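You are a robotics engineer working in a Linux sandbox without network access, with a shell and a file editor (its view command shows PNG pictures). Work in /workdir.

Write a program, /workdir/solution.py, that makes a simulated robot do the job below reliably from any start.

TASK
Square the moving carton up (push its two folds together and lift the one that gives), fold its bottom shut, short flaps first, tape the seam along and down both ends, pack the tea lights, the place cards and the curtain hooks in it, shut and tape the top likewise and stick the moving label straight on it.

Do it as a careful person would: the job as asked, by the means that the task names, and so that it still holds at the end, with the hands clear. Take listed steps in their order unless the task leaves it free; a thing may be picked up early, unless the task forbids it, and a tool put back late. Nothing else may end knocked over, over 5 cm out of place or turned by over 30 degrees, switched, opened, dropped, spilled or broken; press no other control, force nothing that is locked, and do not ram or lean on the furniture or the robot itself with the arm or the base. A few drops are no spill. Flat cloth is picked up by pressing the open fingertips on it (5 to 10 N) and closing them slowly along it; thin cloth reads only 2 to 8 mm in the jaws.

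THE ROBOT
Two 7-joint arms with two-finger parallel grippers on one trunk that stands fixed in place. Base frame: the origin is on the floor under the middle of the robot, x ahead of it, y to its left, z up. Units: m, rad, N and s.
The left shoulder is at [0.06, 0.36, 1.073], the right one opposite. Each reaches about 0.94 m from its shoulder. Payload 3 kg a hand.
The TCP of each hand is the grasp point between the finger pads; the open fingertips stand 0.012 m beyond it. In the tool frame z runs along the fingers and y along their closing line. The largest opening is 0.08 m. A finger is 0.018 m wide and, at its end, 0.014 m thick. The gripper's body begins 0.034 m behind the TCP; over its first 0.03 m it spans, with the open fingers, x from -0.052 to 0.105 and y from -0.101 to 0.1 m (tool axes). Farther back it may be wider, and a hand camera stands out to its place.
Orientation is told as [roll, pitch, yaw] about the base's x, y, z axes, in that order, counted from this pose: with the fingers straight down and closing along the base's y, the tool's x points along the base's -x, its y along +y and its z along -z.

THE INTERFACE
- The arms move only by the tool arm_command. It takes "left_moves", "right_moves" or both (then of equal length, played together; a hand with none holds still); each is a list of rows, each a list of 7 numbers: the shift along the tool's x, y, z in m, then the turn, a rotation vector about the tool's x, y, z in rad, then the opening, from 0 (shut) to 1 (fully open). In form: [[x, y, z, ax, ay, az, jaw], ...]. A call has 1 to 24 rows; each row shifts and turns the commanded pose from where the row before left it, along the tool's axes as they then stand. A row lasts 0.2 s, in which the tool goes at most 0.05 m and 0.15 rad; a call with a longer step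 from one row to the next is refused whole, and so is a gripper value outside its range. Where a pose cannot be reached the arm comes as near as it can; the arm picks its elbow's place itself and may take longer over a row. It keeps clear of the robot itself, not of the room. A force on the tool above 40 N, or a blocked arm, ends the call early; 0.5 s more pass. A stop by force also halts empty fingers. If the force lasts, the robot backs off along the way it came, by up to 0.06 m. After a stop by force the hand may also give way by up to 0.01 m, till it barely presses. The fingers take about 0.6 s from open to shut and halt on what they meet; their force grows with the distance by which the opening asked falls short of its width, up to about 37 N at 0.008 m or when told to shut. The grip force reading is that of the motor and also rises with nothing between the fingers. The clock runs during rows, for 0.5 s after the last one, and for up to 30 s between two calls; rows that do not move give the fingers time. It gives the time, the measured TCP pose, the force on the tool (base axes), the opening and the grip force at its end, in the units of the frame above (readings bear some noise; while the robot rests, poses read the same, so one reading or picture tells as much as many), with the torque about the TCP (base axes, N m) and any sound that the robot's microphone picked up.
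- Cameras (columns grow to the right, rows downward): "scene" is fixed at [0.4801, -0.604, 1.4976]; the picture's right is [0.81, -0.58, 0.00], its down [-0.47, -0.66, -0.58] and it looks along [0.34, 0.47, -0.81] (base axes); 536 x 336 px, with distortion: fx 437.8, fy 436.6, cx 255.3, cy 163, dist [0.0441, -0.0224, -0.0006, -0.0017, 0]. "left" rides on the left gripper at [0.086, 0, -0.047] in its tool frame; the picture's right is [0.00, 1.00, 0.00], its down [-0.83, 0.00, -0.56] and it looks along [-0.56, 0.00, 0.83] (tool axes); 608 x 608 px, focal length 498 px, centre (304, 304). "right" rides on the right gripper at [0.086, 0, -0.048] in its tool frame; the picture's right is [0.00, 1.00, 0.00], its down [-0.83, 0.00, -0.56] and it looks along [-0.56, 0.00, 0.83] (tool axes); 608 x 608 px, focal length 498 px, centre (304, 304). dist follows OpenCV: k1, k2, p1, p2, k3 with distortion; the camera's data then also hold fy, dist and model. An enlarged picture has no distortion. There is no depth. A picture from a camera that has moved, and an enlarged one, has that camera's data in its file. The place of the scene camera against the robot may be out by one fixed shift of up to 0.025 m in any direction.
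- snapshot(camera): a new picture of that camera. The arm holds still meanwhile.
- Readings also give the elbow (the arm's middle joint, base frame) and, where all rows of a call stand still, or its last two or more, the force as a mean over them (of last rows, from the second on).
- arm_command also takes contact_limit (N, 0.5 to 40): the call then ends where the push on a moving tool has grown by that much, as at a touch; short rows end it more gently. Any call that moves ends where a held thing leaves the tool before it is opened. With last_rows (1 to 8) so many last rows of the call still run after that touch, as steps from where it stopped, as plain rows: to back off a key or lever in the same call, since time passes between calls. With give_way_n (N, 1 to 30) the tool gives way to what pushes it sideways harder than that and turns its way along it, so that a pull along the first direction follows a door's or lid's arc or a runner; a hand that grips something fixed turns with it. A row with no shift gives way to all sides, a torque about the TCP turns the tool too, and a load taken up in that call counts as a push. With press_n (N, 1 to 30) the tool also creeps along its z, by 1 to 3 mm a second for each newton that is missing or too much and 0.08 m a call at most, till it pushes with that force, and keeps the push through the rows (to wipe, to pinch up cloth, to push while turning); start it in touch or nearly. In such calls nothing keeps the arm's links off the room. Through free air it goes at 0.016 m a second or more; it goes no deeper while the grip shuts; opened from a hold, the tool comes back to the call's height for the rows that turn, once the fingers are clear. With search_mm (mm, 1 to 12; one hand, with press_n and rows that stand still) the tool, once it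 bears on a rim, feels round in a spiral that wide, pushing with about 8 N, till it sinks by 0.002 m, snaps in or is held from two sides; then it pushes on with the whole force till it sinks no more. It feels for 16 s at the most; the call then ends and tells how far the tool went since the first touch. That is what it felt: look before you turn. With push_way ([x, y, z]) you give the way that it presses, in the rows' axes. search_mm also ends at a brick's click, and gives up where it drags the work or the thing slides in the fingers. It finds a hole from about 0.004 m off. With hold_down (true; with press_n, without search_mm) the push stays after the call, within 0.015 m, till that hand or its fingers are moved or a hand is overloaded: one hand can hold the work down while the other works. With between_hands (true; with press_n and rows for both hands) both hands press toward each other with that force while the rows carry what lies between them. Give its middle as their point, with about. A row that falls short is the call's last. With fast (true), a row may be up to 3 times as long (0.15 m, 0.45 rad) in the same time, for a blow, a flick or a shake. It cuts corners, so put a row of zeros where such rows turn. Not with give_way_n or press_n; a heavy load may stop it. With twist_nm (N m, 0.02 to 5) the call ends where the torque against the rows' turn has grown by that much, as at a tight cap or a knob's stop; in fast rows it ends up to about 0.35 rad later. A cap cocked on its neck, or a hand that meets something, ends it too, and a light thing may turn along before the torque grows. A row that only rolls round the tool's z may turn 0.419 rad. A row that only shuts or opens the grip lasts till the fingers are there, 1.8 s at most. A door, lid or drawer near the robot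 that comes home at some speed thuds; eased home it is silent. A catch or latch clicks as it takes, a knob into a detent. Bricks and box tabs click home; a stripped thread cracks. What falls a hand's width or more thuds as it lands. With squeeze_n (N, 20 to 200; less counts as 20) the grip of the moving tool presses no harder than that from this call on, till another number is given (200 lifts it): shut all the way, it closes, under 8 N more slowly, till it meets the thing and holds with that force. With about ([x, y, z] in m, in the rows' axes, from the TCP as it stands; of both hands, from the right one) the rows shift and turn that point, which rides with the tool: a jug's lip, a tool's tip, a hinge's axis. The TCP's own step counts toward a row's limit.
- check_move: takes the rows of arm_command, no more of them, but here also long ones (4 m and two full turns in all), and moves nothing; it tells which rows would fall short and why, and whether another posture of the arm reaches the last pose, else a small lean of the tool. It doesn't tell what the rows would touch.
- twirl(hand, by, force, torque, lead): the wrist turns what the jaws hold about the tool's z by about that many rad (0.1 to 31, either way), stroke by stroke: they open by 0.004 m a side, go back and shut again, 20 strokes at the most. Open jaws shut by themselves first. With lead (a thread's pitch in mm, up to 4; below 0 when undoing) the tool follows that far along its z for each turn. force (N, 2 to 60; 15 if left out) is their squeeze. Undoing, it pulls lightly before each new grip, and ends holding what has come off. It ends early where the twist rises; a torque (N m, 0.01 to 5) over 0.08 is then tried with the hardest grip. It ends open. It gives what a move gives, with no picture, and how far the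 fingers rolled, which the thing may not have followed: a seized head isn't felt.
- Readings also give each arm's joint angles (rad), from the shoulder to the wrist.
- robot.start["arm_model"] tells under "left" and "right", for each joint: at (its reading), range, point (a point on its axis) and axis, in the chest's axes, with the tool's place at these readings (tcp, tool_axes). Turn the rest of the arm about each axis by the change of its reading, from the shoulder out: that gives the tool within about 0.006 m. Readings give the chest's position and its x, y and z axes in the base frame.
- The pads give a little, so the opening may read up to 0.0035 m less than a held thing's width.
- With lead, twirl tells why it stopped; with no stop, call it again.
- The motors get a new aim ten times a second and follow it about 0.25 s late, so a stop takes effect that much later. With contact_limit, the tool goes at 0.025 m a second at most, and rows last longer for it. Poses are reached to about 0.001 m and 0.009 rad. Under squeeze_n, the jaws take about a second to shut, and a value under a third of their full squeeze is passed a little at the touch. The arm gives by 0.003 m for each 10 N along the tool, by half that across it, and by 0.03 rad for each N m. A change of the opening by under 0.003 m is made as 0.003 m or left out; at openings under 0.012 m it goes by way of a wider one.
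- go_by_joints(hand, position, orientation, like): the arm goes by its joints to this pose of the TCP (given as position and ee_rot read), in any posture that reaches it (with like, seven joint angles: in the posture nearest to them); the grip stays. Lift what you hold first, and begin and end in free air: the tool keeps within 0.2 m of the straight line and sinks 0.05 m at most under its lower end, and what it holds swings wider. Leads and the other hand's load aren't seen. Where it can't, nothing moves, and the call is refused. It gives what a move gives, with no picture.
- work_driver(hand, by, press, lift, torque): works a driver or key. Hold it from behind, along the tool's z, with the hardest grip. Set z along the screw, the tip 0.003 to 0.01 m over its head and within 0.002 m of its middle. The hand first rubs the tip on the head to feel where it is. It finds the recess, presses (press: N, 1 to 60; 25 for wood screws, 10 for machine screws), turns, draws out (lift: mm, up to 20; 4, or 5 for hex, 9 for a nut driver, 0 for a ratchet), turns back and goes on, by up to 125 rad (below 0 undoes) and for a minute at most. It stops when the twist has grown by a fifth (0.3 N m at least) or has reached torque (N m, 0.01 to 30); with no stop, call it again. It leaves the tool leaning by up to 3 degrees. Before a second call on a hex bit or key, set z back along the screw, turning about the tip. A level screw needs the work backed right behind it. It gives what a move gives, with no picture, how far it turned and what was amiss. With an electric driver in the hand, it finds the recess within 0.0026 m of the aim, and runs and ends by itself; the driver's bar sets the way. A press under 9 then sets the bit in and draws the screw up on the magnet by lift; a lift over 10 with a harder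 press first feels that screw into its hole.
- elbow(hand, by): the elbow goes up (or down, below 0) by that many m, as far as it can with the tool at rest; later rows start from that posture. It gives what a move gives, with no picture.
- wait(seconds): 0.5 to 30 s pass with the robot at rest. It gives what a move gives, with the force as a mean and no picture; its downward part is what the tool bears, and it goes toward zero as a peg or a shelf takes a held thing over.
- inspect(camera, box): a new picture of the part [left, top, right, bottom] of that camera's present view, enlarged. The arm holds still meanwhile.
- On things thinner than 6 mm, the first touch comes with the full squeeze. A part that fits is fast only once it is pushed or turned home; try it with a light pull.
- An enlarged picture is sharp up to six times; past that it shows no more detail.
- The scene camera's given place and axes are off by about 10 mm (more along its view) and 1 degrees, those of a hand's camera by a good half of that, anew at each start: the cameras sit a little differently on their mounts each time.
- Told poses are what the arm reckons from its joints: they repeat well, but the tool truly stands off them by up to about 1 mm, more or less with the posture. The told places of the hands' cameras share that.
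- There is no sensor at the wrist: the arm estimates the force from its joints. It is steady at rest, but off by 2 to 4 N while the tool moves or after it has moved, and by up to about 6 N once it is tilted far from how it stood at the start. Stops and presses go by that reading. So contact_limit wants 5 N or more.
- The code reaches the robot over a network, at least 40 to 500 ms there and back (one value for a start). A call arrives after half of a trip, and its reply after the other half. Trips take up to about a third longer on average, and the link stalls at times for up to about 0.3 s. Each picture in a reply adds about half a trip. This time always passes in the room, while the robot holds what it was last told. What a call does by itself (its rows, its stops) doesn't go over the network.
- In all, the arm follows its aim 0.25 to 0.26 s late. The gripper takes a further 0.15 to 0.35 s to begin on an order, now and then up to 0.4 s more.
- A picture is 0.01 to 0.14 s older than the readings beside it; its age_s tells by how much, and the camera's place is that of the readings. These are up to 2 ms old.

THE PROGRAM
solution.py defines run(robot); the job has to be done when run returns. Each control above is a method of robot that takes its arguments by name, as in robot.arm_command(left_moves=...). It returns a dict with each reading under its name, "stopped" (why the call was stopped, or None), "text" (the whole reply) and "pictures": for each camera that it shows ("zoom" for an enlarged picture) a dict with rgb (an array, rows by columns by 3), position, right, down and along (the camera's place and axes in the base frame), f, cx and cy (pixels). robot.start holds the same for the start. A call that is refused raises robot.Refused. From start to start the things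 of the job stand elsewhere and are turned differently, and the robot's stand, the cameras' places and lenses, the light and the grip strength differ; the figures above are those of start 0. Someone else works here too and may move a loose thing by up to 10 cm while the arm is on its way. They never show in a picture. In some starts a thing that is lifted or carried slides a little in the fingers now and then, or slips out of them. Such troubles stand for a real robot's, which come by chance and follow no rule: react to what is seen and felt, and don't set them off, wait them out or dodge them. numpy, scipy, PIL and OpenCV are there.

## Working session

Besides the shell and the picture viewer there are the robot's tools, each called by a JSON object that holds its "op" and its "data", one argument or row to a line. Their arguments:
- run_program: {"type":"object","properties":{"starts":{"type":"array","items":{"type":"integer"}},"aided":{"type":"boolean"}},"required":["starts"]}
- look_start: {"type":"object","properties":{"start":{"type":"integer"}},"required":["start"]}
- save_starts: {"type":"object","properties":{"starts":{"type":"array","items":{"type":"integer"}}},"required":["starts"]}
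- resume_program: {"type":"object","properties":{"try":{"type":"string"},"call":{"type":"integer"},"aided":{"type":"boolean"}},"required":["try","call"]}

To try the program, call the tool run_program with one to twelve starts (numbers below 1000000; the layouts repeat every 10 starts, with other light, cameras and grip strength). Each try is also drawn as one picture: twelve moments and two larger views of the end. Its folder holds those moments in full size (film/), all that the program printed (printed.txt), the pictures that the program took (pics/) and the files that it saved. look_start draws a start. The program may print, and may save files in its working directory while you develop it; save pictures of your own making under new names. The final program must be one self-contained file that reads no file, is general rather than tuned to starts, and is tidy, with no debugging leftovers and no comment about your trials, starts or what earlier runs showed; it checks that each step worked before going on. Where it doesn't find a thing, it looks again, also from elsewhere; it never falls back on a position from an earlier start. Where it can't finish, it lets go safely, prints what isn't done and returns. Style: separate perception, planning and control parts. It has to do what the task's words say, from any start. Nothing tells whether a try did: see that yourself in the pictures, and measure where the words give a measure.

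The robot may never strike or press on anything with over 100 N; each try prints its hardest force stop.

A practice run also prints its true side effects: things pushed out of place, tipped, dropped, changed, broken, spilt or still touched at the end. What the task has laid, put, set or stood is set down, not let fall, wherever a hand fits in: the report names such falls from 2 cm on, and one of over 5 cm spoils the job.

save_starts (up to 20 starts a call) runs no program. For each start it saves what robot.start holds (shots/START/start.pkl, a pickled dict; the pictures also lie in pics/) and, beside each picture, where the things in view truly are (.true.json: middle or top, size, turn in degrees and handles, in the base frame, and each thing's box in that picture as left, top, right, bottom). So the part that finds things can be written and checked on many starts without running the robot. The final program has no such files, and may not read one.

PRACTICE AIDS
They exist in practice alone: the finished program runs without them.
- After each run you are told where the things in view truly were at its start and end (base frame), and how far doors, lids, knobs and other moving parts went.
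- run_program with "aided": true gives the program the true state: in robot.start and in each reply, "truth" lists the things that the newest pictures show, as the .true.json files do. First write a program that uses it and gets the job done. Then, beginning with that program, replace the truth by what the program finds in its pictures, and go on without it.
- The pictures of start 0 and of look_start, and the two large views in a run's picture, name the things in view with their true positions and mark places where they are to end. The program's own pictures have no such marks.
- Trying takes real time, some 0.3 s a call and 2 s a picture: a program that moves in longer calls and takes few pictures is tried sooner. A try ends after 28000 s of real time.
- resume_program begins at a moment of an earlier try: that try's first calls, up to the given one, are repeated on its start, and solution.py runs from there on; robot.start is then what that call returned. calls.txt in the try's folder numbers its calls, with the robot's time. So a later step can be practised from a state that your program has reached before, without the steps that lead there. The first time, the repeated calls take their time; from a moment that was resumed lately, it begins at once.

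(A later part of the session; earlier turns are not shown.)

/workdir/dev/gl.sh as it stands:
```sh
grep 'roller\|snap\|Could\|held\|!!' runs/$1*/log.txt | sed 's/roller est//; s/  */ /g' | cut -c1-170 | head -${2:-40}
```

{"op": "run_program", "data": {
  "starts": [33,41,78,50,79,25,27,52],
  "aided": true
}}

```text
start 33: the program ran to its end; ended at 1481 s after 618 calls; force stops 0; side effects: none; picture: runs/109_start33/film.png
truly, at the start (base frame, m): moving carton middle [0.714, -0.177, 0.742], turned -83.0 degrees; tea lights middle [0.664, 0.078, 0.77], turned -12.0 degrees; moving carton inside top [0.67, -0.183, 0.823], turned -83.0 degrees; place cards middle [0.652, 0.199, 0.764], turned -98.0 degrees; curtain hooks middle [0.736, 0.189, 0.766], turned -89.0 degrees; moving label middle [0.863, 0.13, 0.824], turned -94.0 degrees; black felt board middle [0.784, 0.145, 0.744], turned -94.0 degrees; moving carton front bottom flap middle [0.624, -0.188, 0.742], turned to 0.0 degrees (shut 90.0, open 0.0); moving carton left bottom flap middle [0.624, -0.158, 0.748], turned to 0.0 degrees (shut 90.0, open 0.0); moving carton back bottom flap middle [0.642, -0.347, 0.751], turned to 0.0 degrees (shut 90.0, open 0.0); moving carton right bottom flap middle [0.65, -0.376, 0.745], turned to -0.0 degrees (shut 90.0, open 0.0); moving carton left wall middle [0.711, -0.147, 0.748], turned to 2.0 degrees (shut 90.0, open 0.0); label feeder middle [0.889, 0.128, 0.786], turned -94.0 degrees; moving carton back wall middle [0.733, -0.336, 0.751], turned to 178.0 degrees (shut 90.0, open 0.0); moving carton right wall middle [0.737, -0.366, 0.745], turned to 2.0 degrees (shut 90.0, open 0.0); moving carton left top flap middle [0.798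, -0.137, 0.748], turned to 0.0 degrees (shut 90.0, open 0.0)
truly, at the end (base frame, m): moving carton middle [0.658, -0.141, 0.792], turned 0.0 degrees; moving label middle [0.659, -0.184, 0.845], turned -91.0 degrees; moving carton back top flap middle [0.652, -0.264, 0.843], turned to 89.9 degrees (shut 90.0, open 0.0); moving carton front top flap middle [0.658, -0.182, 0.843], turned to 90.2 degrees (shut 90.0, open 0.0); moving carton left top flap middle [0.584, -0.224, 0.839], turned to 89.9 degrees (shut 90.0, open 0.0)
truly, parts that move: moving carton front bottom flap turns from 90 (shut) to 0 (open) degrees: 0 at the start, -0.1 to 90.3 on the way, 90 at the end; moving carton left bottom flap turns from 90 (shut) to 0 (open) degrees: 0 at the start, 0 to 96.9 on the way, 89.7 at the end; moving carton back bottom flap turns from 90 (shut) to 0 (open) degrees: 0 at the start, -4.6 to 90.3 on the way, 90 at the end; moving carton right bottom flap turns from 90 (shut) to 0 (open) degrees: -0 at the start, -0 to 97 on the way, 89.7 at the end; moving carton left wall turns from 90 (shut) to 0 (open) degrees: 2 at the start, 2 to 135 on the way, 91.9 at the end; moving carton back wall turns from 90 (shut) to 0 (open) degrees: 178 at the start, 45 to 178 on the way, 88.1 at the end; moving carton right wall turns from 90 (shut) to 0 (open) degrees: 2 at the start, 2 to 135 on the way, 91.9 at the end; moving carton left top flap turns from 90 (shut) to 0 (open) degrees: 0 at the start, 0 to 97 on the way, 89.9 at the end
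OK | Could not pack the place cards: something is in the way of the hand | Could not pack the place cards: the arm stopped: stopped in row 8 (right hand): the held t | Could not pack the curtain hooks: the arm stopped: stopped in row 7 (left hand): the held  | Could not pack the curtain hooks: the arm stopped: stopped in row 12 (right hand): the hel | Could not tape the top: the arm stopped: stopped in row 6 (right hand): the held thing lef

start 41: the program ran to its end; ended at 1121 s after 501 calls; force stops 0; side effects: none; picture: runs/109_start41/film.png
truly, at the start (base frame, m): moving carton middle [0.736, -0.14, 0.742], turned -93.0 degrees; tea lights middle [0.671, 0.054, 0.77], turned -6.0 degrees; moving carton inside top [0.692, -0.137, 0.823], turned -93.0 degrees; place cards middle [0.646, 0.173, 0.764], turned -92.0 degrees; curtain hooks middle [0.732, 0.171, 0.766], turned -83.0 degrees; moving label middle [0.864, 0.126, 0.824], turned -88.0 degrees; black felt board middle [0.783, 0.133, 0.744], turned -88.0 degrees; moving carton back bottom flap middle [0.636, -0.295, 0.751], turned to 0.0 degrees (shut 90.0, open 0.0); moving carton back wall middle [0.728, -0.3, 0.751], turned to 178.0 degrees (shut 90.0, open 0.0); label feeder middle [0.889, 0.127, 0.786], turned -88.0 degrees; moving carton left bottom flap middle [0.65, -0.105, 0.748], turned to 0.0 degrees (shut 90.0, open 0.0); moving carton front bottom flap middle [0.645, -0.135, 0.742], turned to 0.0 degrees (shut 90.0, open 0.0); moving carton left wall middle [0.738, -0.11, 0.748], turned to 2.0 degrees (shut 90.0, open 0.0); moving carton back top flap middle [0.819, -0.304, 0.751], turned to 0.0 degrees (shut 90.0, open 0.0); moving carton left top flap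 middle [0.825, -0.114, 0.748], turned to 0.0 degrees (shut 90.0, open 0.0)
truly, at the end (base frame, m): moving carton middle [0.657, -0.139, 0.871], turned 177.0 degrees; tea lights middle [0.671, 0.054, 0.77], turned -6.0 degrees; moving carton inside top [0.653, -0.22, 0.916], turned 177.0 degrees; moving label middle [0.864, 0.126, 0.824], turned -88.0 degrees; moving carton front bottom flap middle [0.655, -0.179, 0.922], turned to 90.0 degrees (shut 90.0, open 0.0); moving carton right bottom flap middle [0.584, -0.215, 0.918], turned to 89.7 degrees (shut 90.0, open 0.0); red tape gun middle [0.787, -0.688, 0.769], turned -28.0 degrees; moving carton left bottom flap middle [0.726, -0.225, 0.918], turned to 89.7 degrees (shut 90.0, open 0.0); moving carton back bottom flap middle [0.655, -0.262, 0.922], turned to 89.7 degrees (shut 90.0, open 0.0); moving carton right wall middle [0.544, -0.214, 0.871], turned to 91.7 degrees (shut 90.0, open 0.0); moving carton left wall middle [0.767, -0.226, 0.871], turned to 91.7 degrees (shut 90.0, open 0.0); moving carton front top flap middle [0.657, -0.139, 0.78], turned to 0.7 degrees (shut 90.0, open 0.0); moving carton back wall middle [0.653, -0.302, 0.871], turned to 88.3 degrees (shut 90.0, open 0.0); moving carton right top flap middle [0.544, -0.214, 0.784], turned to 0.0 degrees (shut 90.0, open 0.0); moving carton back top flap middle [0.653, -0.301, 0.78], turned to 1.4 degrees (shut 90.0, open 0.0); black felt board middle [0.783, 0.133, 0.744], turned -88.0 degrees
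truly, parts that move: moving carton back bottom flap turns from 90 (shut) to 0 (open) degrees: 0 at the start, -5.3 to 90.3 on the way, 89.7 at the end; moving carton back wall turns from 90 (shut) to 0 (open) degrees: 178 at the start, 45 to 178 on the way, 88.3 at the end; moving carton left bottom flap turns from 90 (shut) to 0 (open) degrees: 0 at the start, 0 to 98.7 on the way, 89.7 at the end; moving carton front bottom flap turns from 90 (shut) to 0 (open) degrees: 0 at the start, -0.3 to 90.3 on the way, 90 at the end; moving carton left wall turns from 90 (shut) to 0 (open) degrees: 2 at the start, 2 to 135 on the way, 91.7 at the end; moving carton back top flap turns from 90 (shut) to 0 (open) degrees: 0 at the start, -0.5 to 4.4 on the way, 1.4 at the end; moving carton left top flap turns from 90 (shut) to 0 (open) degrees: 0 at the start, 0 to 0 on the way, 0 at the end; moving carton front top flap turns from 90 (shut) to 0 (open) degrees: 0 at the start, -0.6 to 2.4 on the way, 0.7 at the end
FAILED | Could not tape the bottom: the strip did not stick all the way | Could not tape the bottom: the strip did not stick all the way | Could not tape the bottom: the strip did not stick all the way | Could not tape the bottom: the strip did not stick all the way | Could not tape the bottom: the strip did not stick all the way

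start 78: the program ran to its end; ended at 1414 s after 621 calls; force stops 0; side effects: none; picture: runs/109_start78/film.png
truly, at the start (base frame, m): moving carton middle [0.71, -0.219, 0.742], turned -95.0 degrees; tea lights middle [0.635, 0.021, 0.77], turned -7.0 degrees; moving carton inside top [0.666, -0.215, 0.823], turned -95.0 degrees; place cards middle [0.614, 0.14, 0.764], turned -93.0 degrees; curtain hooks middle [0.699, 0.136, 0.766], turned -84.0 degrees; moving label middle [0.83, 0.088, 0.824], turned -89.0 degrees; moving carton front bottom flap middle [0.619, -0.211, 0.742], turned to 0.0 degrees (shut 90.0, open 0.0); moving carton left bottom flap middle [0.626, -0.181, 0.748], turned to 0.0 degrees (shut 90.0, open 0.0); moving carton back bottom flap middle [0.606, -0.37, 0.751], turned to 0.0 degrees (shut 90.0, open 0.0); moving carton left wall middle [0.713, -0.188, 0.748], turned to 2.0 degrees (shut 90.0, open 0.0); moving carton back wall middle [0.697, -0.378, 0.751], turned to 178.0 degrees (shut 90.0, open 0.0); moving carton left top flap middle [0.8, -0.196, 0.748], turned to 0.0 degrees (shut 90.0, open 0.0); moving carton front top flap middle [0.801, -0.226, 0.742], turned to 0.0 degrees (shut 90.0, open 0.0); moving carton back top flap middle [0.788, -0.386, 0.751], turned to 0.0 degrees (shut 90.0, open 0.0); black felt board middle [0.749, 0.097, 0.744], turned -89.0 degrees; label feeder middle [0.856, 0.088, 0.786], turned -89.0 degrees
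truly, at the end (base frame, m): moving carton middle [0.665, -0.143, 0.792], turned -1.0 degrees; moving label middle [0.83, 0.088, 0.824], turned -89.0 degrees; red tape gun middle [0.789, -0.668, 0.769], turned 13.0 degrees
truly, parts that move: moving carton front bottom flap turns from 90 (shut) to 0 (open) degrees: 0 at the start, -0.8 to 90.3 on the way, 90 at the end; moving carton left bottom flap turns from 90 (shut) to 0 (open) degrees: 0 at the start, 0 to 97.4 on the way, 89.7 at the end; moving carton back bottom flap turns from 90 (shut) to 0 (open) degrees: 0 at the start, -4.6 to 90.3 on the way, 90 at the end; moving carton left wall turns from 90 (shut) to 0 (open) degrees: 2 at the start, 2 to 135 on the way, 87.8 at the end; moving carton back wall turns from 90 (shut) to 0 (open) degrees: 178 at the start, 45 to 178 on the way, 92.2 at the end; moving carton left top flap turns from 90 (shut) to 0 (open) degrees: 0 at the start, 0 to 97.8 on the way, 89.9 at the end; moving carton front top flap turns from 90 (shut) to 0 (open) degrees: 0 at the start, -59.3 to 90.3 on the way, 90.2 at the end; moving carton back top flap turns from 90 (shut) to 0 (open) degrees: 0 at the start, -59.8 to 90.3 on the way, 89.9 at the end
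FAILED | Could not tape the top: the strip did not stick all the way | Could not tape the top: the arm stopped: stopped in row 8 (right hand): the held thing lef | Could not tape the top: the strip did not stick all the way | Could not tape the top: the strip did not stick all the way | Could not tape the top: the strip did not stick all the way

start 50: the program ran to its end; ended at 1225 s after 511 calls; force stops 0; side effects: none; picture: runs/109_start50/film.png
truly, at the start (base frame, m): moving carton middle [0.738, -0.127, 0.742], turned -94.0 degrees; tea lights middle [0.657, 0.07, 0.77], turned -7.0 degrees; moving carton inside top [0.693, -0.124, 0.823], turned -94.0 degrees; place cards middle [0.636, 0.19, 0.764], turned -93.0 degrees; curtain hooks middle [0.721, 0.186, 0.766], turned -84.0 degrees; moving label middle [0.851, 0.138, 0.824], turned -89.0 degrees; moving carton back bottom flap middle [0.637, -0.281, 0.751], turned to 0.0 degrees (shut 90.0, open 0.0); moving carton right bottom flap middle [0.639, -0.311, 0.745], turned to -0.0 degrees (shut 90.0, open 0.0); moving carton front bottom flap middle [0.647, -0.121, 0.742], turned to 0.0 degrees (shut 90.0, open 0.0); moving carton left bottom flap middle [0.652, -0.091, 0.748], turned to 0.0 degrees (shut 90.0, open 0.0); moving carton back wall middle [0.728, -0.286, 0.751], turned to 178.0 degrees (shut 90.0, open 0.0); moving carton right wall middle [0.726, -0.317, 0.745], turned to 2.0 degrees (shut 90.0, open 0.0); moving carton left wall middle [0.74, -0.097, 0.748], turned to 2.0 degrees (shut 90.0, open 0.0); moving carton back top flap middle [0.819, -0.292, 0.751], turned to 0.0 degrees (shut 90.0, open 0.0); moving carton right top flap middle [0.813, -0.322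, 0.745], turned to -0.0 degrees (shut 90.0, open 0.0); black felt board middle [0.771, 0.147, 0.744], turned -89.0 degrees
truly, at the end (base frame, m): moving carton middle [0.662, -0.143, 0.792], turned -2.0 degrees; moving label middle [0.666, -0.186, 0.845], turned -92.0 degrees; moving carton back top flap middle [0.658, -0.266, 0.843], turned to 90.0 degrees (shut 90.0, open 0.0); moving carton left top flap middle [0.588, -0.223, 0.839], turned to 89.9 degrees (shut 90.0, open 0.0); moving carton front top flap middle [0.661, -0.184, 0.843], turned to 90.2 degrees (shut 90.0, open 0.0)
truly, parts that move: moving carton back bottom flap turns from 90 (shut) to 0 (open) degrees: 0 at the start, -4.6 to 90.3 on the way, 90 at the end; moving carton right bottom flap turns from 90 (shut) to 0 (open) degrees: -0 at the start, -0 to 97 on the way, 89.7 at the end; moving carton front bottom flap turns from 90 (shut) to 0 (open) degrees: 0 at the start, 0 to 90.3 on the way, 90 at the end; moving carton left bottom flap turns from 90 (shut) to 0 (open) degrees: 0 at the start, 0 to 97.9 on the way, 89.7 at the end; moving carton back wall turns from 90 (shut) to 0 (open) degrees: 178 at the start, 45 to 178 on the way, 90 at the end; moving carton right wall turns from 90 (shut) to 0 (open) degrees: 2 at the start, 2 to 135 on the way, 90 at the end; moving carton left wall turns from 90 (shut) to 0 (open) degrees: 2 at the start, 2 to 135 on the way, 90 at the end; moving carton back top flap turns from 90 (shut) to 0 (open) degrees: 0 at the start, -59.5 to 90.3 on the way, 90 at the end
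OK | Could not tape the top: the strip did not stick all the way

start 79: the program ran to its end; ended at 1213 s after 476 calls; force stops 0; side effects: none; picture: runs/109_start79/film.png
truly, at the start (base frame, m): moving carton middle [0.725, -0.131, 0.742], turned -89.0 degrees; tea lights middle [0.657, 0.054, 0.77], turned -5.0 degrees; moving carton inside top [0.68, -0.131, 0.823], turned -89.0 degrees; place cards middle [0.631, 0.172, 0.764], turned -91.0 degrees; curtain hooks middle [0.716, 0.172, 0.766], turned -82.0 degrees; moving label middle [0.848, 0.129, 0.824], turned -87.0 degrees; moving carton back bottom flap middle [0.637, -0.292, 0.751], turned to 0.0 degrees (shut 90.0, open 0.0); moving carton right bottom flap middle [0.641, -0.322, 0.745], turned to -0.0 degrees (shut 90.0, open 0.0); moving carton back wall middle [0.728, -0.29, 0.751], turned to 178.0 degrees (shut 90.0, open 0.0); moving carton right wall middle [0.728, -0.321, 0.745], turned to 2.0 degrees (shut 90.0, open 0.0); moving carton front bottom flap middle [0.633, -0.132, 0.742], turned to 0.0 degrees (shut 90.0, open 0.0); moving carton back top flap middle [0.819, -0.289, 0.751], turned to 0.0 degrees (shut 90.0, open 0.0); moving carton left bottom flap middle [0.637, -0.102, 0.748], turned to 0.0 degrees (shut 90.0, open 0.0); moving carton left wall middle [0.724, -0.1, 0.748], turned to 2.0 degrees (shut 90.0, open 0.0); red tape gun middle [0.77, -0.477, 0.769], turned 13.0 degrees; moving carton front top flap middle [0.816, -0.129, 0.742], turned to 0.0 degrees (shut 90.0, open 0.0)
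truly, at the end (base frame, m): moving carton middle [0.67, -0.144, 0.792], turned 0.0 degrees; moving label middle [0.673, -0.184, 0.845], turned -90.0 degrees; moving carton back top flap middle [0.664, -0.267, 0.843], turned to 90.0 degrees (shut 90.0, open 0.0); moving carton left top flap middle [0.596, -0.228, 0.839], turned to 89.9 degrees (shut 90.0, open 0.0); moving carton front top flap middle [0.67, -0.185, 0.843], turned to 90.2 degrees (shut 90.0, open 0.0)
truly, parts that move: moving carton back bottom flap turns from 90 (shut) to 0 (open) degrees: 0 at the start, -5.8 to 90.3 on the way, 90 at the end; moving carton right bottom flap turns from 90 (shut) to 0 (open) degrees: -0 at the start, -0 to 96.7 on the way, 89.7 at the end; moving carton back wall turns from 90 (shut) to 0 (open) degrees: 178 at the start, 45 to 178 on the way, 88 at the end; moving carton right wall turns from 90 (shut) to 0 (open) degrees: 2 at the start, 2 to 135 on the way, 92 at the end; moving carton front bottom flap turns from 90 (shut) to 0 (open) degrees: 0 at the start, -0.6 to 90.3 on the way, 90 at the end; moving carton back top flap turns from 90 (shut) to 0 (open) degrees: 0 at the start, -60.1 to 90.3 on the way, 90 at the end; moving carton left bottom flap turns from 90 (shut) to 0 (open) degrees: 0 at the start, 0 to 97.8 on the way, 89.7 at the end; moving carton left wall turns from 90 (shut) to 0 (open) degrees: 2 at the start, 2 to 135 on the way, 92 at the end
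OK | Could not pack the curtain hooks: the fingers missed the curtain hooks

start 25: the program ran to its end; ended at 1275 s after 471 calls; force stops 0; side effects: none; picture: runs/109_start25/film.png
truly, at the start (base frame, m): moving carton middle [0.721, -0.081, 0.742], turned -79.0 degrees; tea lights middle [0.681, 0.113, 0.77], turned -5.0 degrees; moving carton inside top [0.677, -0.089, 0.823], turned -79.0 degrees; place cards middle [0.655, 0.232, 0.764], turned -91.0 degrees; curtain hooks middle [0.74, 0.231, 0.766], turned -82.0 degrees; moving label middle [0.872, 0.188, 0.824], turned -87.0 degrees; moving carton back bottom flap middle [0.662, -0.255, 0.751], turned to 0.0 degrees (shut 90.0, open 0.0); moving carton right bottom flap middle [0.671, -0.284, 0.745], turned to -0.0 degrees (shut 90.0, open 0.0); moving carton back wall middle [0.752, -0.238, 0.751], turned to 178.0 degrees (shut 90.0, open 0.0); moving carton front bottom flap middle [0.632, -0.098, 0.742], turned to 0.0 degrees (shut 90.0, open 0.0); moving carton left bottom flap middle [0.63, -0.067, 0.748], turned to 0.0 degrees (shut 90.0, open 0.0); moving carton left wall middle [0.716, -0.051, 0.748], turned to 2.0 degrees (shut 90.0, open 0.0); moving carton back top flap middle [0.841, -0.22, 0.751], turned to 0.0 degrees (shut 90.0, open 0.0); black felt board middle [0.792, 0.194, 0.744], turned -87.0 degrees; red tape gun middle [0.748, -0.439, 0.769], turned -24.0 degrees; moving carton front top flap middle [0.811, -0.063, 0.742], turned to 0.0 degrees (shut 90.0, open 0.0)
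truly, at the end (base frame, m): moving carton middle [0.66, -0.144, 0.792], turned 0.0 degrees; moving label middle [0.661, -0.187, 0.845], turned -90.0 degrees; moving carton back top flap middle [0.654, -0.267, 0.843], turned to 90.0 degrees (shut 90.0, open 0.0); moving carton left top flap middle [0.586, -0.227, 0.839], turned to 89.9 degrees (shut 90.0, open 0.0); moving carton front top flap middle [0.66, -0.185, 0.843], turned to 90.2 degrees (shut 90.0, open 0.0)
truly, parts that move: moving carton back bottom flap turns from 90 (shut) to 0 (open) degrees: 0 at the start, -3.8 to 90.3 on the way, 90 at the end; moving carton right bottom flap turns from 90 (shut) to 0 (open) degrees: -0 at the start, -0 to 97.2 on the way, 89.7 at the end; moving carton back wall turns from 90 (shut) to 0 (open) degrees: 178 at the start, 45 to 178 on the way, 87.9 at the end; moving carton front bottom flap turns from 90 (shut) to 0 (open) degrees: 0 at the start, -1.4 to 90.3 on the way, 90 at the end; moving carton left bottom flap turns from 90 (shut) to 0 (open) degrees: 0 at the start, 0 to 97.3 on the way, 89.7 at the end; moving carton left wall turns from 90 (shut) to 0 (open) degrees: 2 at the start, 2 to 135 on the way, 92.1 at the end; moving carton back top flap turns from 90 (shut) to 0 (open) degrees: 0 at the start, -59.7 to 90.3 on the way, 90 at the end; moving carton front top flap turns from 90 (shut) to 0 (open) degrees: 0 at the start, -59 to 90.3 on the way, 90.2 at the end
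OK

start 27: the program ran to its end; ended at 1352 s after 516 calls; force stops 0; side effects: none; picture: runs/109_start27/film.png
truly, at the start (base frame, m): tea lights middle [0.66, -0.034, 0.77], turned -4.0 degrees; moving carton inside top [0.689, -0.231, 0.823], turned -98.0 degrees; place cards middle [0.632, 0.085, 0.764], turned -90.0 degrees; curtain hooks middle [0.718, 0.085, 0.766], turned -81.0 degrees; moving label middle [0.851, 0.044, 0.824], turned -86.0 degrees; moving carton back bottom flap middle [0.621, -0.383, 0.751], turned to 0.0 degrees (shut 90.0, open 0.0); moving carton right bottom flap middle [0.621, -0.414, 0.745], turned to -0.0 degrees (shut 90.0, open 0.0); moving carton back wall middle [0.711, -0.396, 0.751], turned to 178.0 degrees (shut 90.0, open 0.0); moving carton right wall middle [0.707, -0.426, 0.745], turned to 2.0 degrees (shut 90.0, open 0.0); moving carton front bottom flap middle [0.643, -0.225, 0.742], turned to 0.0 degrees (shut 90.0, open 0.0); moving carton left bottom flap middle [0.651, -0.196, 0.748], turned to 0.0 degrees (shut 90.0, open 0.0); moving carton back top flap middle [0.802, -0.408, 0.751], turned to 0.0 degrees (shut 90.0, open 0.0); moving carton left wall middle [0.737, -0.208, 0.748], turned to 2.0 degrees (shut 90.0, open 0.0); moving carton right top flap middle [0.794, -0.438, 0.745], turned to -0.0 degrees (shut 90.0, open 0.0); black felt board middle [0.77, 0.049, 0.744], turned -86.0 degrees; red tape gun middle [0.749, -0.611, 0.769], turned 22.0 degrees
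truly, at the end (base frame, m): moving carton middle [0.649, -0.184, 0.792], turned -2.0 degrees; moving label middle [0.651, -0.226, 0.845], turned -92.0 degrees; moving carton back top flap middle [0.644, -0.307, 0.843], turned to 89.9 degrees (shut 90.0, open 0.0); moving carton left top flap middle [0.574, -0.263, 0.839], turned to 89.8 degrees (shut 90.0, open 0.0); moving carton front top flap middle [0.647, -0.224, 0.843], turned to 90.1 degrees (shut 90.0, open 0.0)
truly, parts that move: moving carton back bottom flap turns from 90 (shut) to 0 (open) degrees: 0 at the start, -6.4 to 90.3 on the way, 90 at the end; moving carton right bottom flap turns from 90 (shut) to 0 (open) degrees: -0 at the start, -0 to 96.4 on the way, 89.7 at the end; moving carton back wall turns from 90 (shut) to 0 (open) degrees: 178 at the start, 45 to 178 on the way, 90.2 at the end; moving carton right wall turns from 90 (shut) to 0 (open) degrees: 2 at the start, 2 to 135 on the way, 89.8 at the end; moving carton front bottom flap turns from 90 (shut) to 0 (open) degrees: 0 at the start, 0 to 90.3 on the way, 90 at the end; moving carton left bottom flap turns from 90 (shut) to 0 (open) degrees: 0 at the start, 0 to 97.3 on the way, 89.7 at the end; moving carton back top flap turns from 90 (shut) to 0 (open) degrees: 0 at the start, -60 to 90.3 on the way, 89.9 at the end; moving carton left wall turns from 90 (shut) to 0 (open) degrees: 2 at the start, 2 to 135 on the way, 89.8 at the end
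OK | Could not tape the top: the strip did not stick all the way

start 52: the program ran to its end; ended at 1357 s after 495 calls; force stops 0; side effects: none; picture: runs/109_start52/film.png
truly, at the start (base frame, m): moving carton middle [0.755, -0.23, 0.742], turned -90.0 degrees; tea lights middle [0.65, -0.03, 0.77], turned -8.0 degrees; moving carton inside top [0.71, -0.23, 0.823], turned -90.0 degrees; place cards middle [0.63, 0.09, 0.764], turned -94.0 degrees; curtain hooks middle [0.715, 0.085, 0.766], turned -85.0 degrees; moving label middle [0.845, 0.035, 0.824], turned -90.0 degrees; moving carton left bottom flap middle [0.667, -0.2, 0.748], turned to 0.0 degrees (shut 90.0, open 0.0); moving carton front bottom flap middle [0.664, -0.23, 0.742], turned to 0.0 degrees (shut 90.0, open 0.0); moving carton back bottom flap middle [0.664, -0.39, 0.751], turned to 0.0 degrees (shut 90.0, open 0.0); moving carton right bottom flap middle [0.667, -0.42, 0.745], turned to -0.0 degrees (shut 90.0, open 0.0); moving carton left wall middle [0.755, -0.2, 0.748], turned to 2.0 degrees (shut 90.0, open 0.0)
truly, at the end (base frame, m): moving carton middle [0.651, -0.161, 0.792], turned -6.0 degrees; moving label middle [0.654, -0.203, 0.845], turned -96.0 degrees; moving carton back top flap middle [0.644, -0.283, 0.843], turned to 90.0 degrees (shut 90.0, open 0.0); moving carton left top flap middle [0.574, -0.233, 0.839], turned to 89.9 degrees (shut 90.0, open 0.0); moving carton front top flap middle [0.646, -0.201, 0.843], turned to 90.2 degrees (shut 90.0, open 0.0)
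truly, parts that move: moving carton left bottom flap turns from 90 (shut) to 0 (open) degrees: 0 at the start, 0 to 97.9 on the way, 89.7 at the end; moving carton front bottom flap turns from 90 (shut) to 0 (open) degrees: 0 at the start, -1 to 90.3 on the way, 90 at the end; moving carton back bottom flap turns from 90 (shut) to 0 (open) degrees: 0 at the start, -4.7 to 90.3 on the way, 90 at the end; moving carton right bottom flap turns from 90 (shut) to 0 (open) degrees: -0 at the start, -0 to 96.9 on the way, 89.7 at the end; moving carton left wall turns from 90 (shut) to 0 (open) degrees: 2 at the start, 2 to 135 on the way, 87.7 at the end; moving carton back wall turns from 90 (shut) to 0 (open) degrees: 178 at the start, 45 to 178 on the way, 92.3 at the end; moving carton right wall turns from 90 (shut) to 0 (open) degrees: 2 at the start, 2 to 135 on the way, 87.7 at the end; moving carton back top flap turns from 90 (shut) to 0 (open) degrees: 0 at the start, -60.4 to 90.3 on the way, 90 at the end
OK | Could not pack the curtain hooks: the fingers missed the curtain hooks
```

```bash
cd /workdir; for s in 41 78; do echo == $s; bash dev/gl.sh 109_start$s 70 | sed 's/slant/s/g; s/cx [0-9.]* //; s/q4 [0-9.]* //; s/ y [-0-9]* [-0-9]*//' | cut -c1-120; done
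```

```text
== 41
 held gun p38 s0.80 [ -0. -2.3 -17.8] -5.6 true [ 0. -2.8 -19.2] -6.0
 (64 5 -33) s 100.7 gap 0.0294 22N true (124 -49) s 82.0 off -2.0 M -1.53 F[ 3 2 -4] rip
 (57 5 10) s 93.8 gap 0.0300 22N true (122 1) s 74.1 off -1.8 M -1.40 F[ 4 1 -4] rip, rip
 (31 -1 10) s 75.6 gap 0.0269 22N true (76 14) s 62.3 off -0.4 M -0.44 F[0 1 4] rip, rip
 (-14 -1 10) s 75.4 gap 0.0268 22N true (31 14) s 62.3 off -0.7 M -0.55 F[0 0 3] rip, rip
 (-59 -1 10) s 75.5 gap 0.0268 22N true (-14 14) s 62.3 off -0.5 M -0.76 F[ 0 -2 4] rip
 (-110 -1 10) s 66.2 gap 0.0268 22N true (-67 20) s 53.4 off 0.2 M -0.25 F[-1 0 -5] rip
 (-136 -1 -8) s 34.3 gap 0.0268 22N true (-105 23) s 21.4 off 0.3 M -0.11 F[-2 2 -2] 
 (-91 -2 10) s 13.7 gap 0.0268 22N true (-72 50) s 0.7 off 0.1 M -0.03 F[-2 2 -2] 
 (-90 -2 -6) s 13.7 gap 0.0268 22N true (-73 33) s 1.3 off 0.1 M -0.16 F[-2 0 -1] 
 #176 finish_tape:1893 l F[-3 -2 21] e[ 1 0 13] r LIM4 q[-0.3 -0.8 0.1 2.9 1.6 1.4 0.2] rip snap
 #178 withdraw_gun:1861 snap
 !! #179 the strip did not stick all the way ['tape:1916'] [ 0.5 0.5 0.1 1.6 0.4 0.9 -1.2] [ 0.6 -0.2 -1.1 2.2 1.1 1.5 0
Could not tape the bottom: the strip did not stick all the way
 held gun p53 s0.79 [ -0. -3.3 -17.5] -5.6 true [ -0. -3.5 -19.5] -6.1
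 (64 5 -32) s 100.5 gap 0.0296 22N true (125 -49) s 81.4 off -1.9 M -1.35 F[ 4 2 -4] snaprip
 (58 5 11) s 93.8 gap 0.0301 22N true (124 2) s 73.5 off -1.6 M -1.31 F[ 2 0 -2] rip, rip
 (30 1 11) s 75.7 gap 0.0269 22N true (74 13) s 62.8 off -0.2 M -0.63 F[0 1 2] rip, rip
 (-17 0 11) s 76.0 gap 0.0268 22N true (27 13) s 63.1 off 0.1 M -0.61 F[-3 0 4] rip, rip
 (-61 -0 11) s 76.0 gap 0.0268 21N true (-19 13) s 63.6 off 0.1 M -0.42 F[-1 -1 0] rip
 (-110 -0 11) s 66.1 gap 0.0268 22N true (-66 21) s 52.9 off 0.1 M -0.25 F[-1 2 -4] rip
 (-137 0 -6) s 34.4 gap 0.0268 22N true (-105 25) s 21.4 off 0.5 M -0.20 F[-2 2 -1] 
 (-92 -2 9) s 14.0 gap 0.0268 22N true (-73 48) s 1.3 off 0.4 M -0.07 F[-1 2 -3] 
 (-92 -2 -5) s 14.0 gap 0.0268 22N true (-74 33) s 1.3 off 0.4 M 0.04 F[-1 0 1] 
 #238 finish_tape:1893 l F[-1 0 20] e[ 0 -1 13] r LIM4 q[-0.3 -0.8 0.2 2.9 1.6 1.4 0.2] rip snap
 #240 withdraw_gun:1861 snap
 !! #241 the strip did not stick all the way ['tape:1916'] [ 0.5 0.5 0.1 1.6 0.4 0.9 -1.2] [ 0.6 -0.2 -1. 2.3 1.1 1.5 0.
Could not tape the bottom: the strip did not stick all the way
 held gun p68 s0.79 [ 0. -3.4 -18. ] -5.6 true [ 0. -2.9 -18.4] -5.6
 (63 5 -32) s 100.7 gap 0.0298 22N true (125 -49) s 81.4 off -1.9 M -1.50 F[ 3 -1 -3] snaprip
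 (57 6 11) s 93.9 gap 0.0302 22N true (124 1) s 73.6 off -1.7 M -1.20 F[ 3 1 -2] rip, rip
 (30 0 11) s 75.6 gap 0.0269 22N true (76 14) s 62.3 off -0.3 M -0.64 F[-2 -1 4] rip, rip
 (-15 0 11) s 75.6 gap 0.0268 22N true (29 13) s 62.8 off -0.4 M -0.81 F[-1 1 3] rip, rip
 (-60 -0 11) s 75.7 gap 0.0268 22N true (-16 13) s 62.8 off -0.3 M -0.74 F[0 0 2] rip, rip
 (-110 -1 10) s 66.1 gap 0.0268 21N true (-66 20) s 52.9 off 0.1 M -0.24 F[-1 1 -4] rip
 (-137 -0 -7) s 34.3 gap 0.0268 22N true (-104 26) s 20.7 off 0.2 M -0.06 F[-3 -1 -4] 
 (-91 -2 9) s 13.7 gap 0.0268 22N true (-73 47) s 1.3 off 0.2 M -0.26 F[-3 1 -2] 
 (-92 -2 -6) s 13.7 gap 0.0268 22N true (-72 34) s 0.7 off 0.2 M -0.12 F[-2 1 -3] 
 #300 finish_tape:1893 l F[-3 -1 21] e[ 1 -1 13] r LIM4 q[-0.3 -0.8 0.2 2.9 1.6 1.4 0.2] rip snap
 #302 withdraw_gun:1861 snap
 !! #303 the strip did not stick all the way ['tape:1916'] [ 0.5 0.5 0.1 1.6 0.4 0.9 -1.2] [ 0.6 -0.2 -1.1 2.3 1.1 1.5 0
Could not tape the bottom: the strip did not stick all the way
 held gun p83 s0.79 [ 0. -3.5 -18.7] -5.9 true [ -0. -3.6 -21.1] -6.4
 (63 5 -33) s 100.7 gap 0.0295 22N true (123 -50) s 81.9 off -1.9 M -1.34 F[ 4 1 -3] snaprip
 (57 5 11) s 93.9 gap 0.0301 22N true (122 1) s 74.1 off -1.8 M -1.64 F[ 4 2 -4] rip, rip
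 (31 -0 11) s 75.5 gap 0.0269 22N true (76 14) s 62.3 off -0.6 M -0.65 F[-1 2 4] rip, rip
 (-14 -1 11) s 75.4 gap 0.0268 23N true (29 13) s 62.8 off -0.6 M -0.78 F[-2 1 3] rip, rip
 (-60 -1 12) s 75.8 gap 0.0268 22N true (-15 14) s 62.7 off -0.2 M -0.51 F[-2 -1 1] rip
 (-109 0 11) s 66.0 gap 0.0268 22N true (-65 20) s 52.9 off 0.1 M -0.05 F[ 0 1 -4] 
 (-136 0 -7) s 34.3 gap 0.0268 22N true (-102 26) s 20.7 off 0.4 M -0.22 F[-1 1 0] 
 (-90 -1 11) s 13.5 gap 0.0268 22N true (-72 50) s 0.7 off 0.1 M -0.16 F[-2 1 -2] 
 (-91 -1 -4) s 13.5 gap 0.0268 22N true (-72 35) s 0.7 off 0.1 M -0.03 F[-4 1 -1] 
 #362 finish_tape:1893 l F[-3 -2 19] e[ 1 0 13] r LIM4 q[-0.3 -0.9 0.2 2.9 1.6 1.4 0.2] rip snap
 #364 withdraw_gun:1861 snap
 !! #365 the strip did not stick all the way ['tape:1916'] [ 0.5 0.5 0.1 1.6 0.4 0.9 -1.3] [ 0.6 -0.3 -1. 2.3 1.1 1.5 0.
Could not tape the bottom: the strip did not stick all the way
 held gun p98 s0.79 [ -0. -2.6 -19.7] -6.0 true [ 0. -2.4 -20.8] -6.2
 (65 6 -32) s 100.2 gap 0.0294 22N true (126 -49) s 81.4 off -1.9 M -1.56 F[ 2 0 -6] snaprip
 (58 6 12) s 93.4 gap 0.0300 22N true (122 2) s 74.1 off -1.7 M -1.25 F[ 4 2 -2] rip, rip, rip
 (31 0 11) s 75.6 gap 0.0269 22N true (74 13) s 62.8 off -0.4 M -0.53 F[-2 2 3] rip
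 (-14 -0 11) s 75.4 gap 0.0268 22N true (31 14) s 62.3 off -0.7 M -0.76 F[-1 0 5] rip, rip
 (-59 -0 11) s 75.6 gap 0.0268 22N true (-15 14) s 62.7 off -0.3 M -0.38 F[-2 2 0] rip
 (-109 -1 11) s 66.0 gap 0.0268 21N true (-65 21) s 52.9 off 0.1 M -0.19 F[-2 2 -5] 
 (-135 0 -7) s 33.9 gap 0.0268 22N true (-103 26) s 20.7 off 0.1 M -0.10 F[-6 1 -3] 
 (-90 -1 9) s 13.9 gap 0.0268 22N true (-70 50) s 0.7 off 0.1 M -0.08 F[-1 1 -1] 
 (-90 -1 -5) s 13.9 gap 0.0268 22N true (-71 34) s 1.2 off 0.1 M -0.01 F[-4 1 0] 
 #424 finish_tape:1893 l F[-2 -1 19] e[ 0 0 13] r LIM4 q[-0.3 -0.9 0.2 2.9 1.6 1.5 0.2] rip snap
 #426 withdraw_gun:1861 snap
 !! #427 the strip did not stick all the way ['tape:1916'] [ 0.5 0.5 0.1 1.6 0.4 0.9 -1.3] [ 0.6 -0.3 -1. 2.3 1.1 1.4 0.
Could not tape the bottom: the strip did not stick all the way
== 78
 held gun p38 s0.71 [ 0. -0.1 -17.4] -5.7 true [ 0. -0.4 -21.3] -6.5
 (58 6 -30) s 102.3 gap 0.0304 21N true (125 -49) s 81.4 off -2.0 M -0.93 F[10 -2 -4] rip
 (51 6 13) s 95.5 gap 0.0310 21N true (124 2) s 73.6 off -1.8 M -0.81 F[ 9 -1 -3] rip, rip
 (32 -1 12) s 75.3 gap 0.0264 21N true (76 14) s 62.7 off -0.7 M -0.29 F[4 0 1] rip, rip
 (-13 0 12) s 75.2 gap 0.0260 21N true (26 14) s 64.0 off -0.8 M -0.15 F[ 4 -2 3] rip
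 (-58 0 12) s 75.1 gap 0.0260 21N true (-18 14) s 63.6 off -0.9 M -0.32 F[ 4 -2 2] rip, rip
 (-108 0 12) s 65.8 gap 0.0245 21N true (-84 13) s 58.8 off -0.1 M -0.25 F[ 4 -2 1] rip, rip, rip
 (-136 -0 -6) s 34.2 gap 0.0226 21N true (-134 -15) s 36.2 off 0.2 M 0.24 F[ 3 -2 -5] rip
 (-92 1 10) s 13.6 gap 0.0307 21N true (-122 -54) s 34.8 off 1.6 M 0.97 F[-2 -2 -5] rip, rip
 (-92 0 -5) s 13.6 gap 0.0307 20N true (-122 -69) s 34.8 off 1.6 M 0.92 F[-1 -2 -5] 
 #176 finish_tape:1893 l F[ 0 1 20] e[ 1 0 13] r F[ 3 -3 -7] e[0 0 0] r LIM4 q[-0.3 -0.8 0.1 2.9 1.5 1.5 0.2] snap
 held gun p96 s0.74 [ -0. -0.9 -18.8] -6.0 true [ -0. -0.2 -20.1] -6.0
 (58 6 -30) s 102.5 gap 0.0310 21N true (126 -50) s 81.2 off -1.9 M -0.90 F[10 0 -5] rip
 (51 6 14) s 95.8 gap 0.0313 22N true (124 2) s 73.6 off -1.7 M -0.72 F[10 -2 -3] rip, rip, rip
 (32 0 11) s 75.4 gap 0.0270 21N true (80 13) s 61.4 off -0.6 M -0.22 F[ 3 -1 3] rip, rip
 (-14 -1 11) s 75.3 gap 0.0270 21N true (34 13) s 61.4 off -0.7 M -0.11 F[ 6 -1 4] rip, rip
 (-60 -1 12) s 75.8 gap 0.0270 21N true (-13 13) s 62.3 off -0.2 M 0.02 F[ 5 -1 -1] rip, rip
 (-109 -1 10) s 66.0 gap 0.0267 21N true (-64 18) s 52.9 off 0.0 M 0.39 F[ 5 -1 -4] rip
 (-136 -0 -7) s 34.2 gap 0.0226 21N true (-132 -17) s 35.9 off 0.1 M 0.30 F[ 4 -2 -5] rip, rip
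 #384 draw_gun:1868 l F[ 0 2 17] e[ 3 0 12] rip snap
 (-92 -1 10) s 13.7 gap 0.0316 21N true (-123 -59) s 36.1 off 1.6 M 1.20 F[-2 -2 -5] rip, rip, snap, rip
 (-92 -2 -5) s 13.5 gap 0.0316 21N true (-123 -74) s 36.1 off 1.4 M 1.17 F[-1 -2 -5] rip
 #388 finish_tape:1893 l F[-1 2 18] e[ 3 0 12] r LIM4 q[-0.3 -0.6 0.2 3. 1.6 1.4 -0.1] snap
 !! #391 the strip did not stick all the way ['tape:1916'] [ 0.4 0.6 0.2 1.6 0.3 0.8 -1.2] [-0.5 0. -0. 2.3 1.2 1.6 -0.1
Could not tape the top: the strip did not stick all the way
 !! #415 the arm stopped: stopped in row 8 (right hand): the held thing left the tool; the commanded pose is now the mea
Could not tape the top: the arm stopped: stopped in row 8 (right hand): the held thing left the tool; the commanded pose
 held gun p114 s0.74 [ -0. 0.5 -16.9] -5.5 true [ -0. 0.6 -17.8] -5.5
 (59 7 -30) s 101.9 gap 0.0307 21N true (127 -49) s 80.9 off -1.8 M -0.79 F[10 -2 -5] rip
 (52 6 13) s 95.4 gap 0.0313 22N true (127 2) s 72.8 off -1.4 M -0.76 F[ 8 -1 -3] rip, rip, rip
 (31 0 11) s 75.7 gap 0.0264 20N true (74 13) s 63.1 off -0.3 M 0.00 F[ 5 -2 0] rip
 (-14 -1 12) s 75.3 gap 0.0264 21N true (29 13) s 63.1 off -0.6 M -0.22 F[ 5 -2 1] rip, rip
 (-59 -1 12) s 75.5 gap 0.0264 21N true (-19 12) s 63.9 off -0.4 M -0.01 F[ 6 -2 3] rip
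 (-109 -0 12) s 65.8 gap 0.0242 21N true (-85 13) s 59.3 off -0.2 M -0.07 F[ 4 -2 0] rip, rip, rip, rip
 (-137 -0 -7) s 34.4 gap 0.0226 21N true (-137 -18) s 37.3 off 0.4 M 0.39 F[ 4 -2 -4] rip
 #462 draw_gun:1868 l F[-3 3 17] e[ 1 0 13] rip snap
 (-93 -1 9) s 14.2 gap 0.0304 21N true (-123 -54) s 34.8 off 1.6 M 1.05 F[-1 -2 -6] rip, rip, snap, rip
 (-93 -1 -7) s 14.4 gap 0.0304 21N true (-122 -68) s 34.5 off 1.7 M 1.11 F[-2 -1 -6] rip
 #466 finish_tape:1893 l F[-3 2 17] e[ 2 0 13] r LIM4 q[-0.4 -0.6 0.2 3. 1.6 1.5 -0.1] snap
 !! #469 the strip did not stick all the way ['tape:1916'] [ 0.4 0.6 0.2 1.6 0.3 0.8 -1.2] [-0.6 0. 0. 2.3 1.2 1.7 -0.1]
Could not tape the top: the strip did not stick all the way
 held gun p129 s0.74 [ 0. -1.3 -18.1] -5.8 true [ 0. -1.1 -20.9] -6.3
 (58 6 -30) s 102.4 gap 0.0307 21N true (125 -50) s 81.4 off -2.0 M -0.98 F[ 9 -1 -5] rip
 (50 8 13) s 95.8 gap 0.0316 21N true (124 1) s 73.6 off -1.7 M -0.76 F[ 8 -1 -3] rip, rip
 (30 0 11) s 75.5 gap 0.0273 21N true (79 13) s 61.4 off -0.5 M -0.11 F[ 6 -1 1] rip, rip
 (-13 -0 11) s 75.2 gap 0.0270 21N true (33 13) s 61.9 off -0.8 M -0.26 F[ 4 -2 3] rip, rip
 (-59 -1 11) s 75.4 gap 0.0270 21N true (-14 12) s 62.7 off -0.6 M -0.01 F[ 4 -2 4] rip
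 (-110 -1 10) s 66.2 gap 0.0267 21N true (-64 18) s 52.9 off 0.2 M 0.26 F[ 4 -1 -6] rip
 #522 draw_gun:1868 l F[-6 5 18] e[ 1 0 13] r F[ 4 -2 -5] e[ 1 0 -1] r LIM4 q[-0.7 -0.2 0.6 2.9 1.7 1.5 -0.6] rip snap
 (-134 -0 -7) s 33.9 gap 0.0223 21N true (-130 -16) s 35.4 off 0.0 M 0.17 F[ 4 -2 -5] snap, rip, rip
 #524 draw_gun:1868 l F[-1 2 16] e[ 2 0 13] rip snap
 (-91 -1 9) s 13.7 gap 0.0319 20N true (-123 -60) s 36.7 off 1.7 M 1.10 F[-3 -1 -4] rip, snap, rip
 (-91 -2 -6) s 13.6 gap 0.0319 22N true (-124 -76) s 37.0 off 1.6 M 1.05 F[-2 0 -3] rip
 #528 finish_tape:1893 l F[-2 2 17] e[ 2 0 13] r F[ 3 -1 -7] e[ 0 -1 -1] r LIM4 q[-0.7 -0.7 0.5 2.9 1.6 1.6 -0.1] snap
 !! #531 the strip did not stick all the way ['tape:1916'] [ 0.4 0.6 0.2 1.6 0.3 0.8 -1.2] [-0.9 0. 0.4 2.2 1.2 1.6 -0.1
Could not tape the top: the strip did not stick all the way
 held gun p144 s0.75 [ 0. -0.3 -18.5] -6.0 true [ 0. -0.2 -21.8] -6.5
 (58 6 -30) s 102.4 gap 0.0307 21N true (126 -50) s 81.4 off -2.0 M -1.00 F[ 9 -1 -4] rip
 (50 6 13) s 95.9 gap 0.0316 21N true (124 1) s 73.6 off -1.6 M -0.69 F[ 6 -1 -4] rip, rip
 (32 0 11) s 75.4 gap 0.0267 21N true (77 13) s 62.3 off -0.5 M -0.13 F[ 5 -2 2] rip, rip
 (-13 -0 11) s 75.3 gap 0.0267 21N true (30 12) s 62.7 off -0.7 M -0.27 F[ 5 -1 2] rip, rip
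 (-58 -1 11) s 75.4 gap 0.0267 21N true (-13 13) s 62.3 off -0.7 M -0.23 F[ 5 -1 3] rip
 (-108 -0 11) s 65.5 gap 0.0248 21N true (-80 13) s 58.0 off -0.5 M -0.14 F[ 3 -1 0] rip, rip, rip, rip
 (-136 -1 -7) s 34.2 gap 0.0223 21N true (-134 -16) s 35.9 off 0.2 M 0.22 F[ 4 -2 -5] rip
 #586 draw_gun:1868 l F[-2 2 18] e[ 3 0 12] rip snap
 (-92 -2 10) s 13.7 gap 0.0313 21N true (-125 -57) s 35.9 off 1.6 M 1.10 F[-3 -1 -5] rip, rip, snap, rip
 (-92 -2 -5) s 13.5 gap 0.0313 21N true (-125 -72) s 35.9 off 1.4 M 0.98 F[-1 -1 -5] rip
 #590 finish_tape:1893 l F[-2 2 18] e[ 3 0 12] r F[ 5 -2 -5] e[-1 0 -1] r LIM4 q[-0.7 -0.7 0.5 2.9 1.7 1.7 -0.1] snap
 !! #593 the strip did not stick all the way ['tape:1916'] [ 0.4 0.6 0.2 1.6 0.3 0.8 -1.2] [-1. 0. 0.4 2.2 1.2 1.6 -0.1]
Could not tape the top: the strip did not stick all the way
```

```bash
cd /workdir; for s in 33 50 27 79 25 52; do echo == $s; bash dev/gl.sh 109_start$s 70 | grep -v '^ #\|pack the\|!!' | sed 's/slant/s/g; s/cx [0-9.]* //; s/q4 [0-9.]* //; s/ y [-0-9]* [-0-9]*//; s/^ ([-0-9 ]*) s [0-9.]* gap 0.0//; s/ M [-0-9.]*//; s/held gun.*true/held/; s/true //' | cut -c1-100 | paste - - | column -t -s$'\t'; done
```

```text
== 33
== 50
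== 27
== 79
== 25
== 52bash: column: command not found
bash: column: command not found
bash: column: command not found
bash: column: command not found
bash: column: command not found
bash: column: command not found
```

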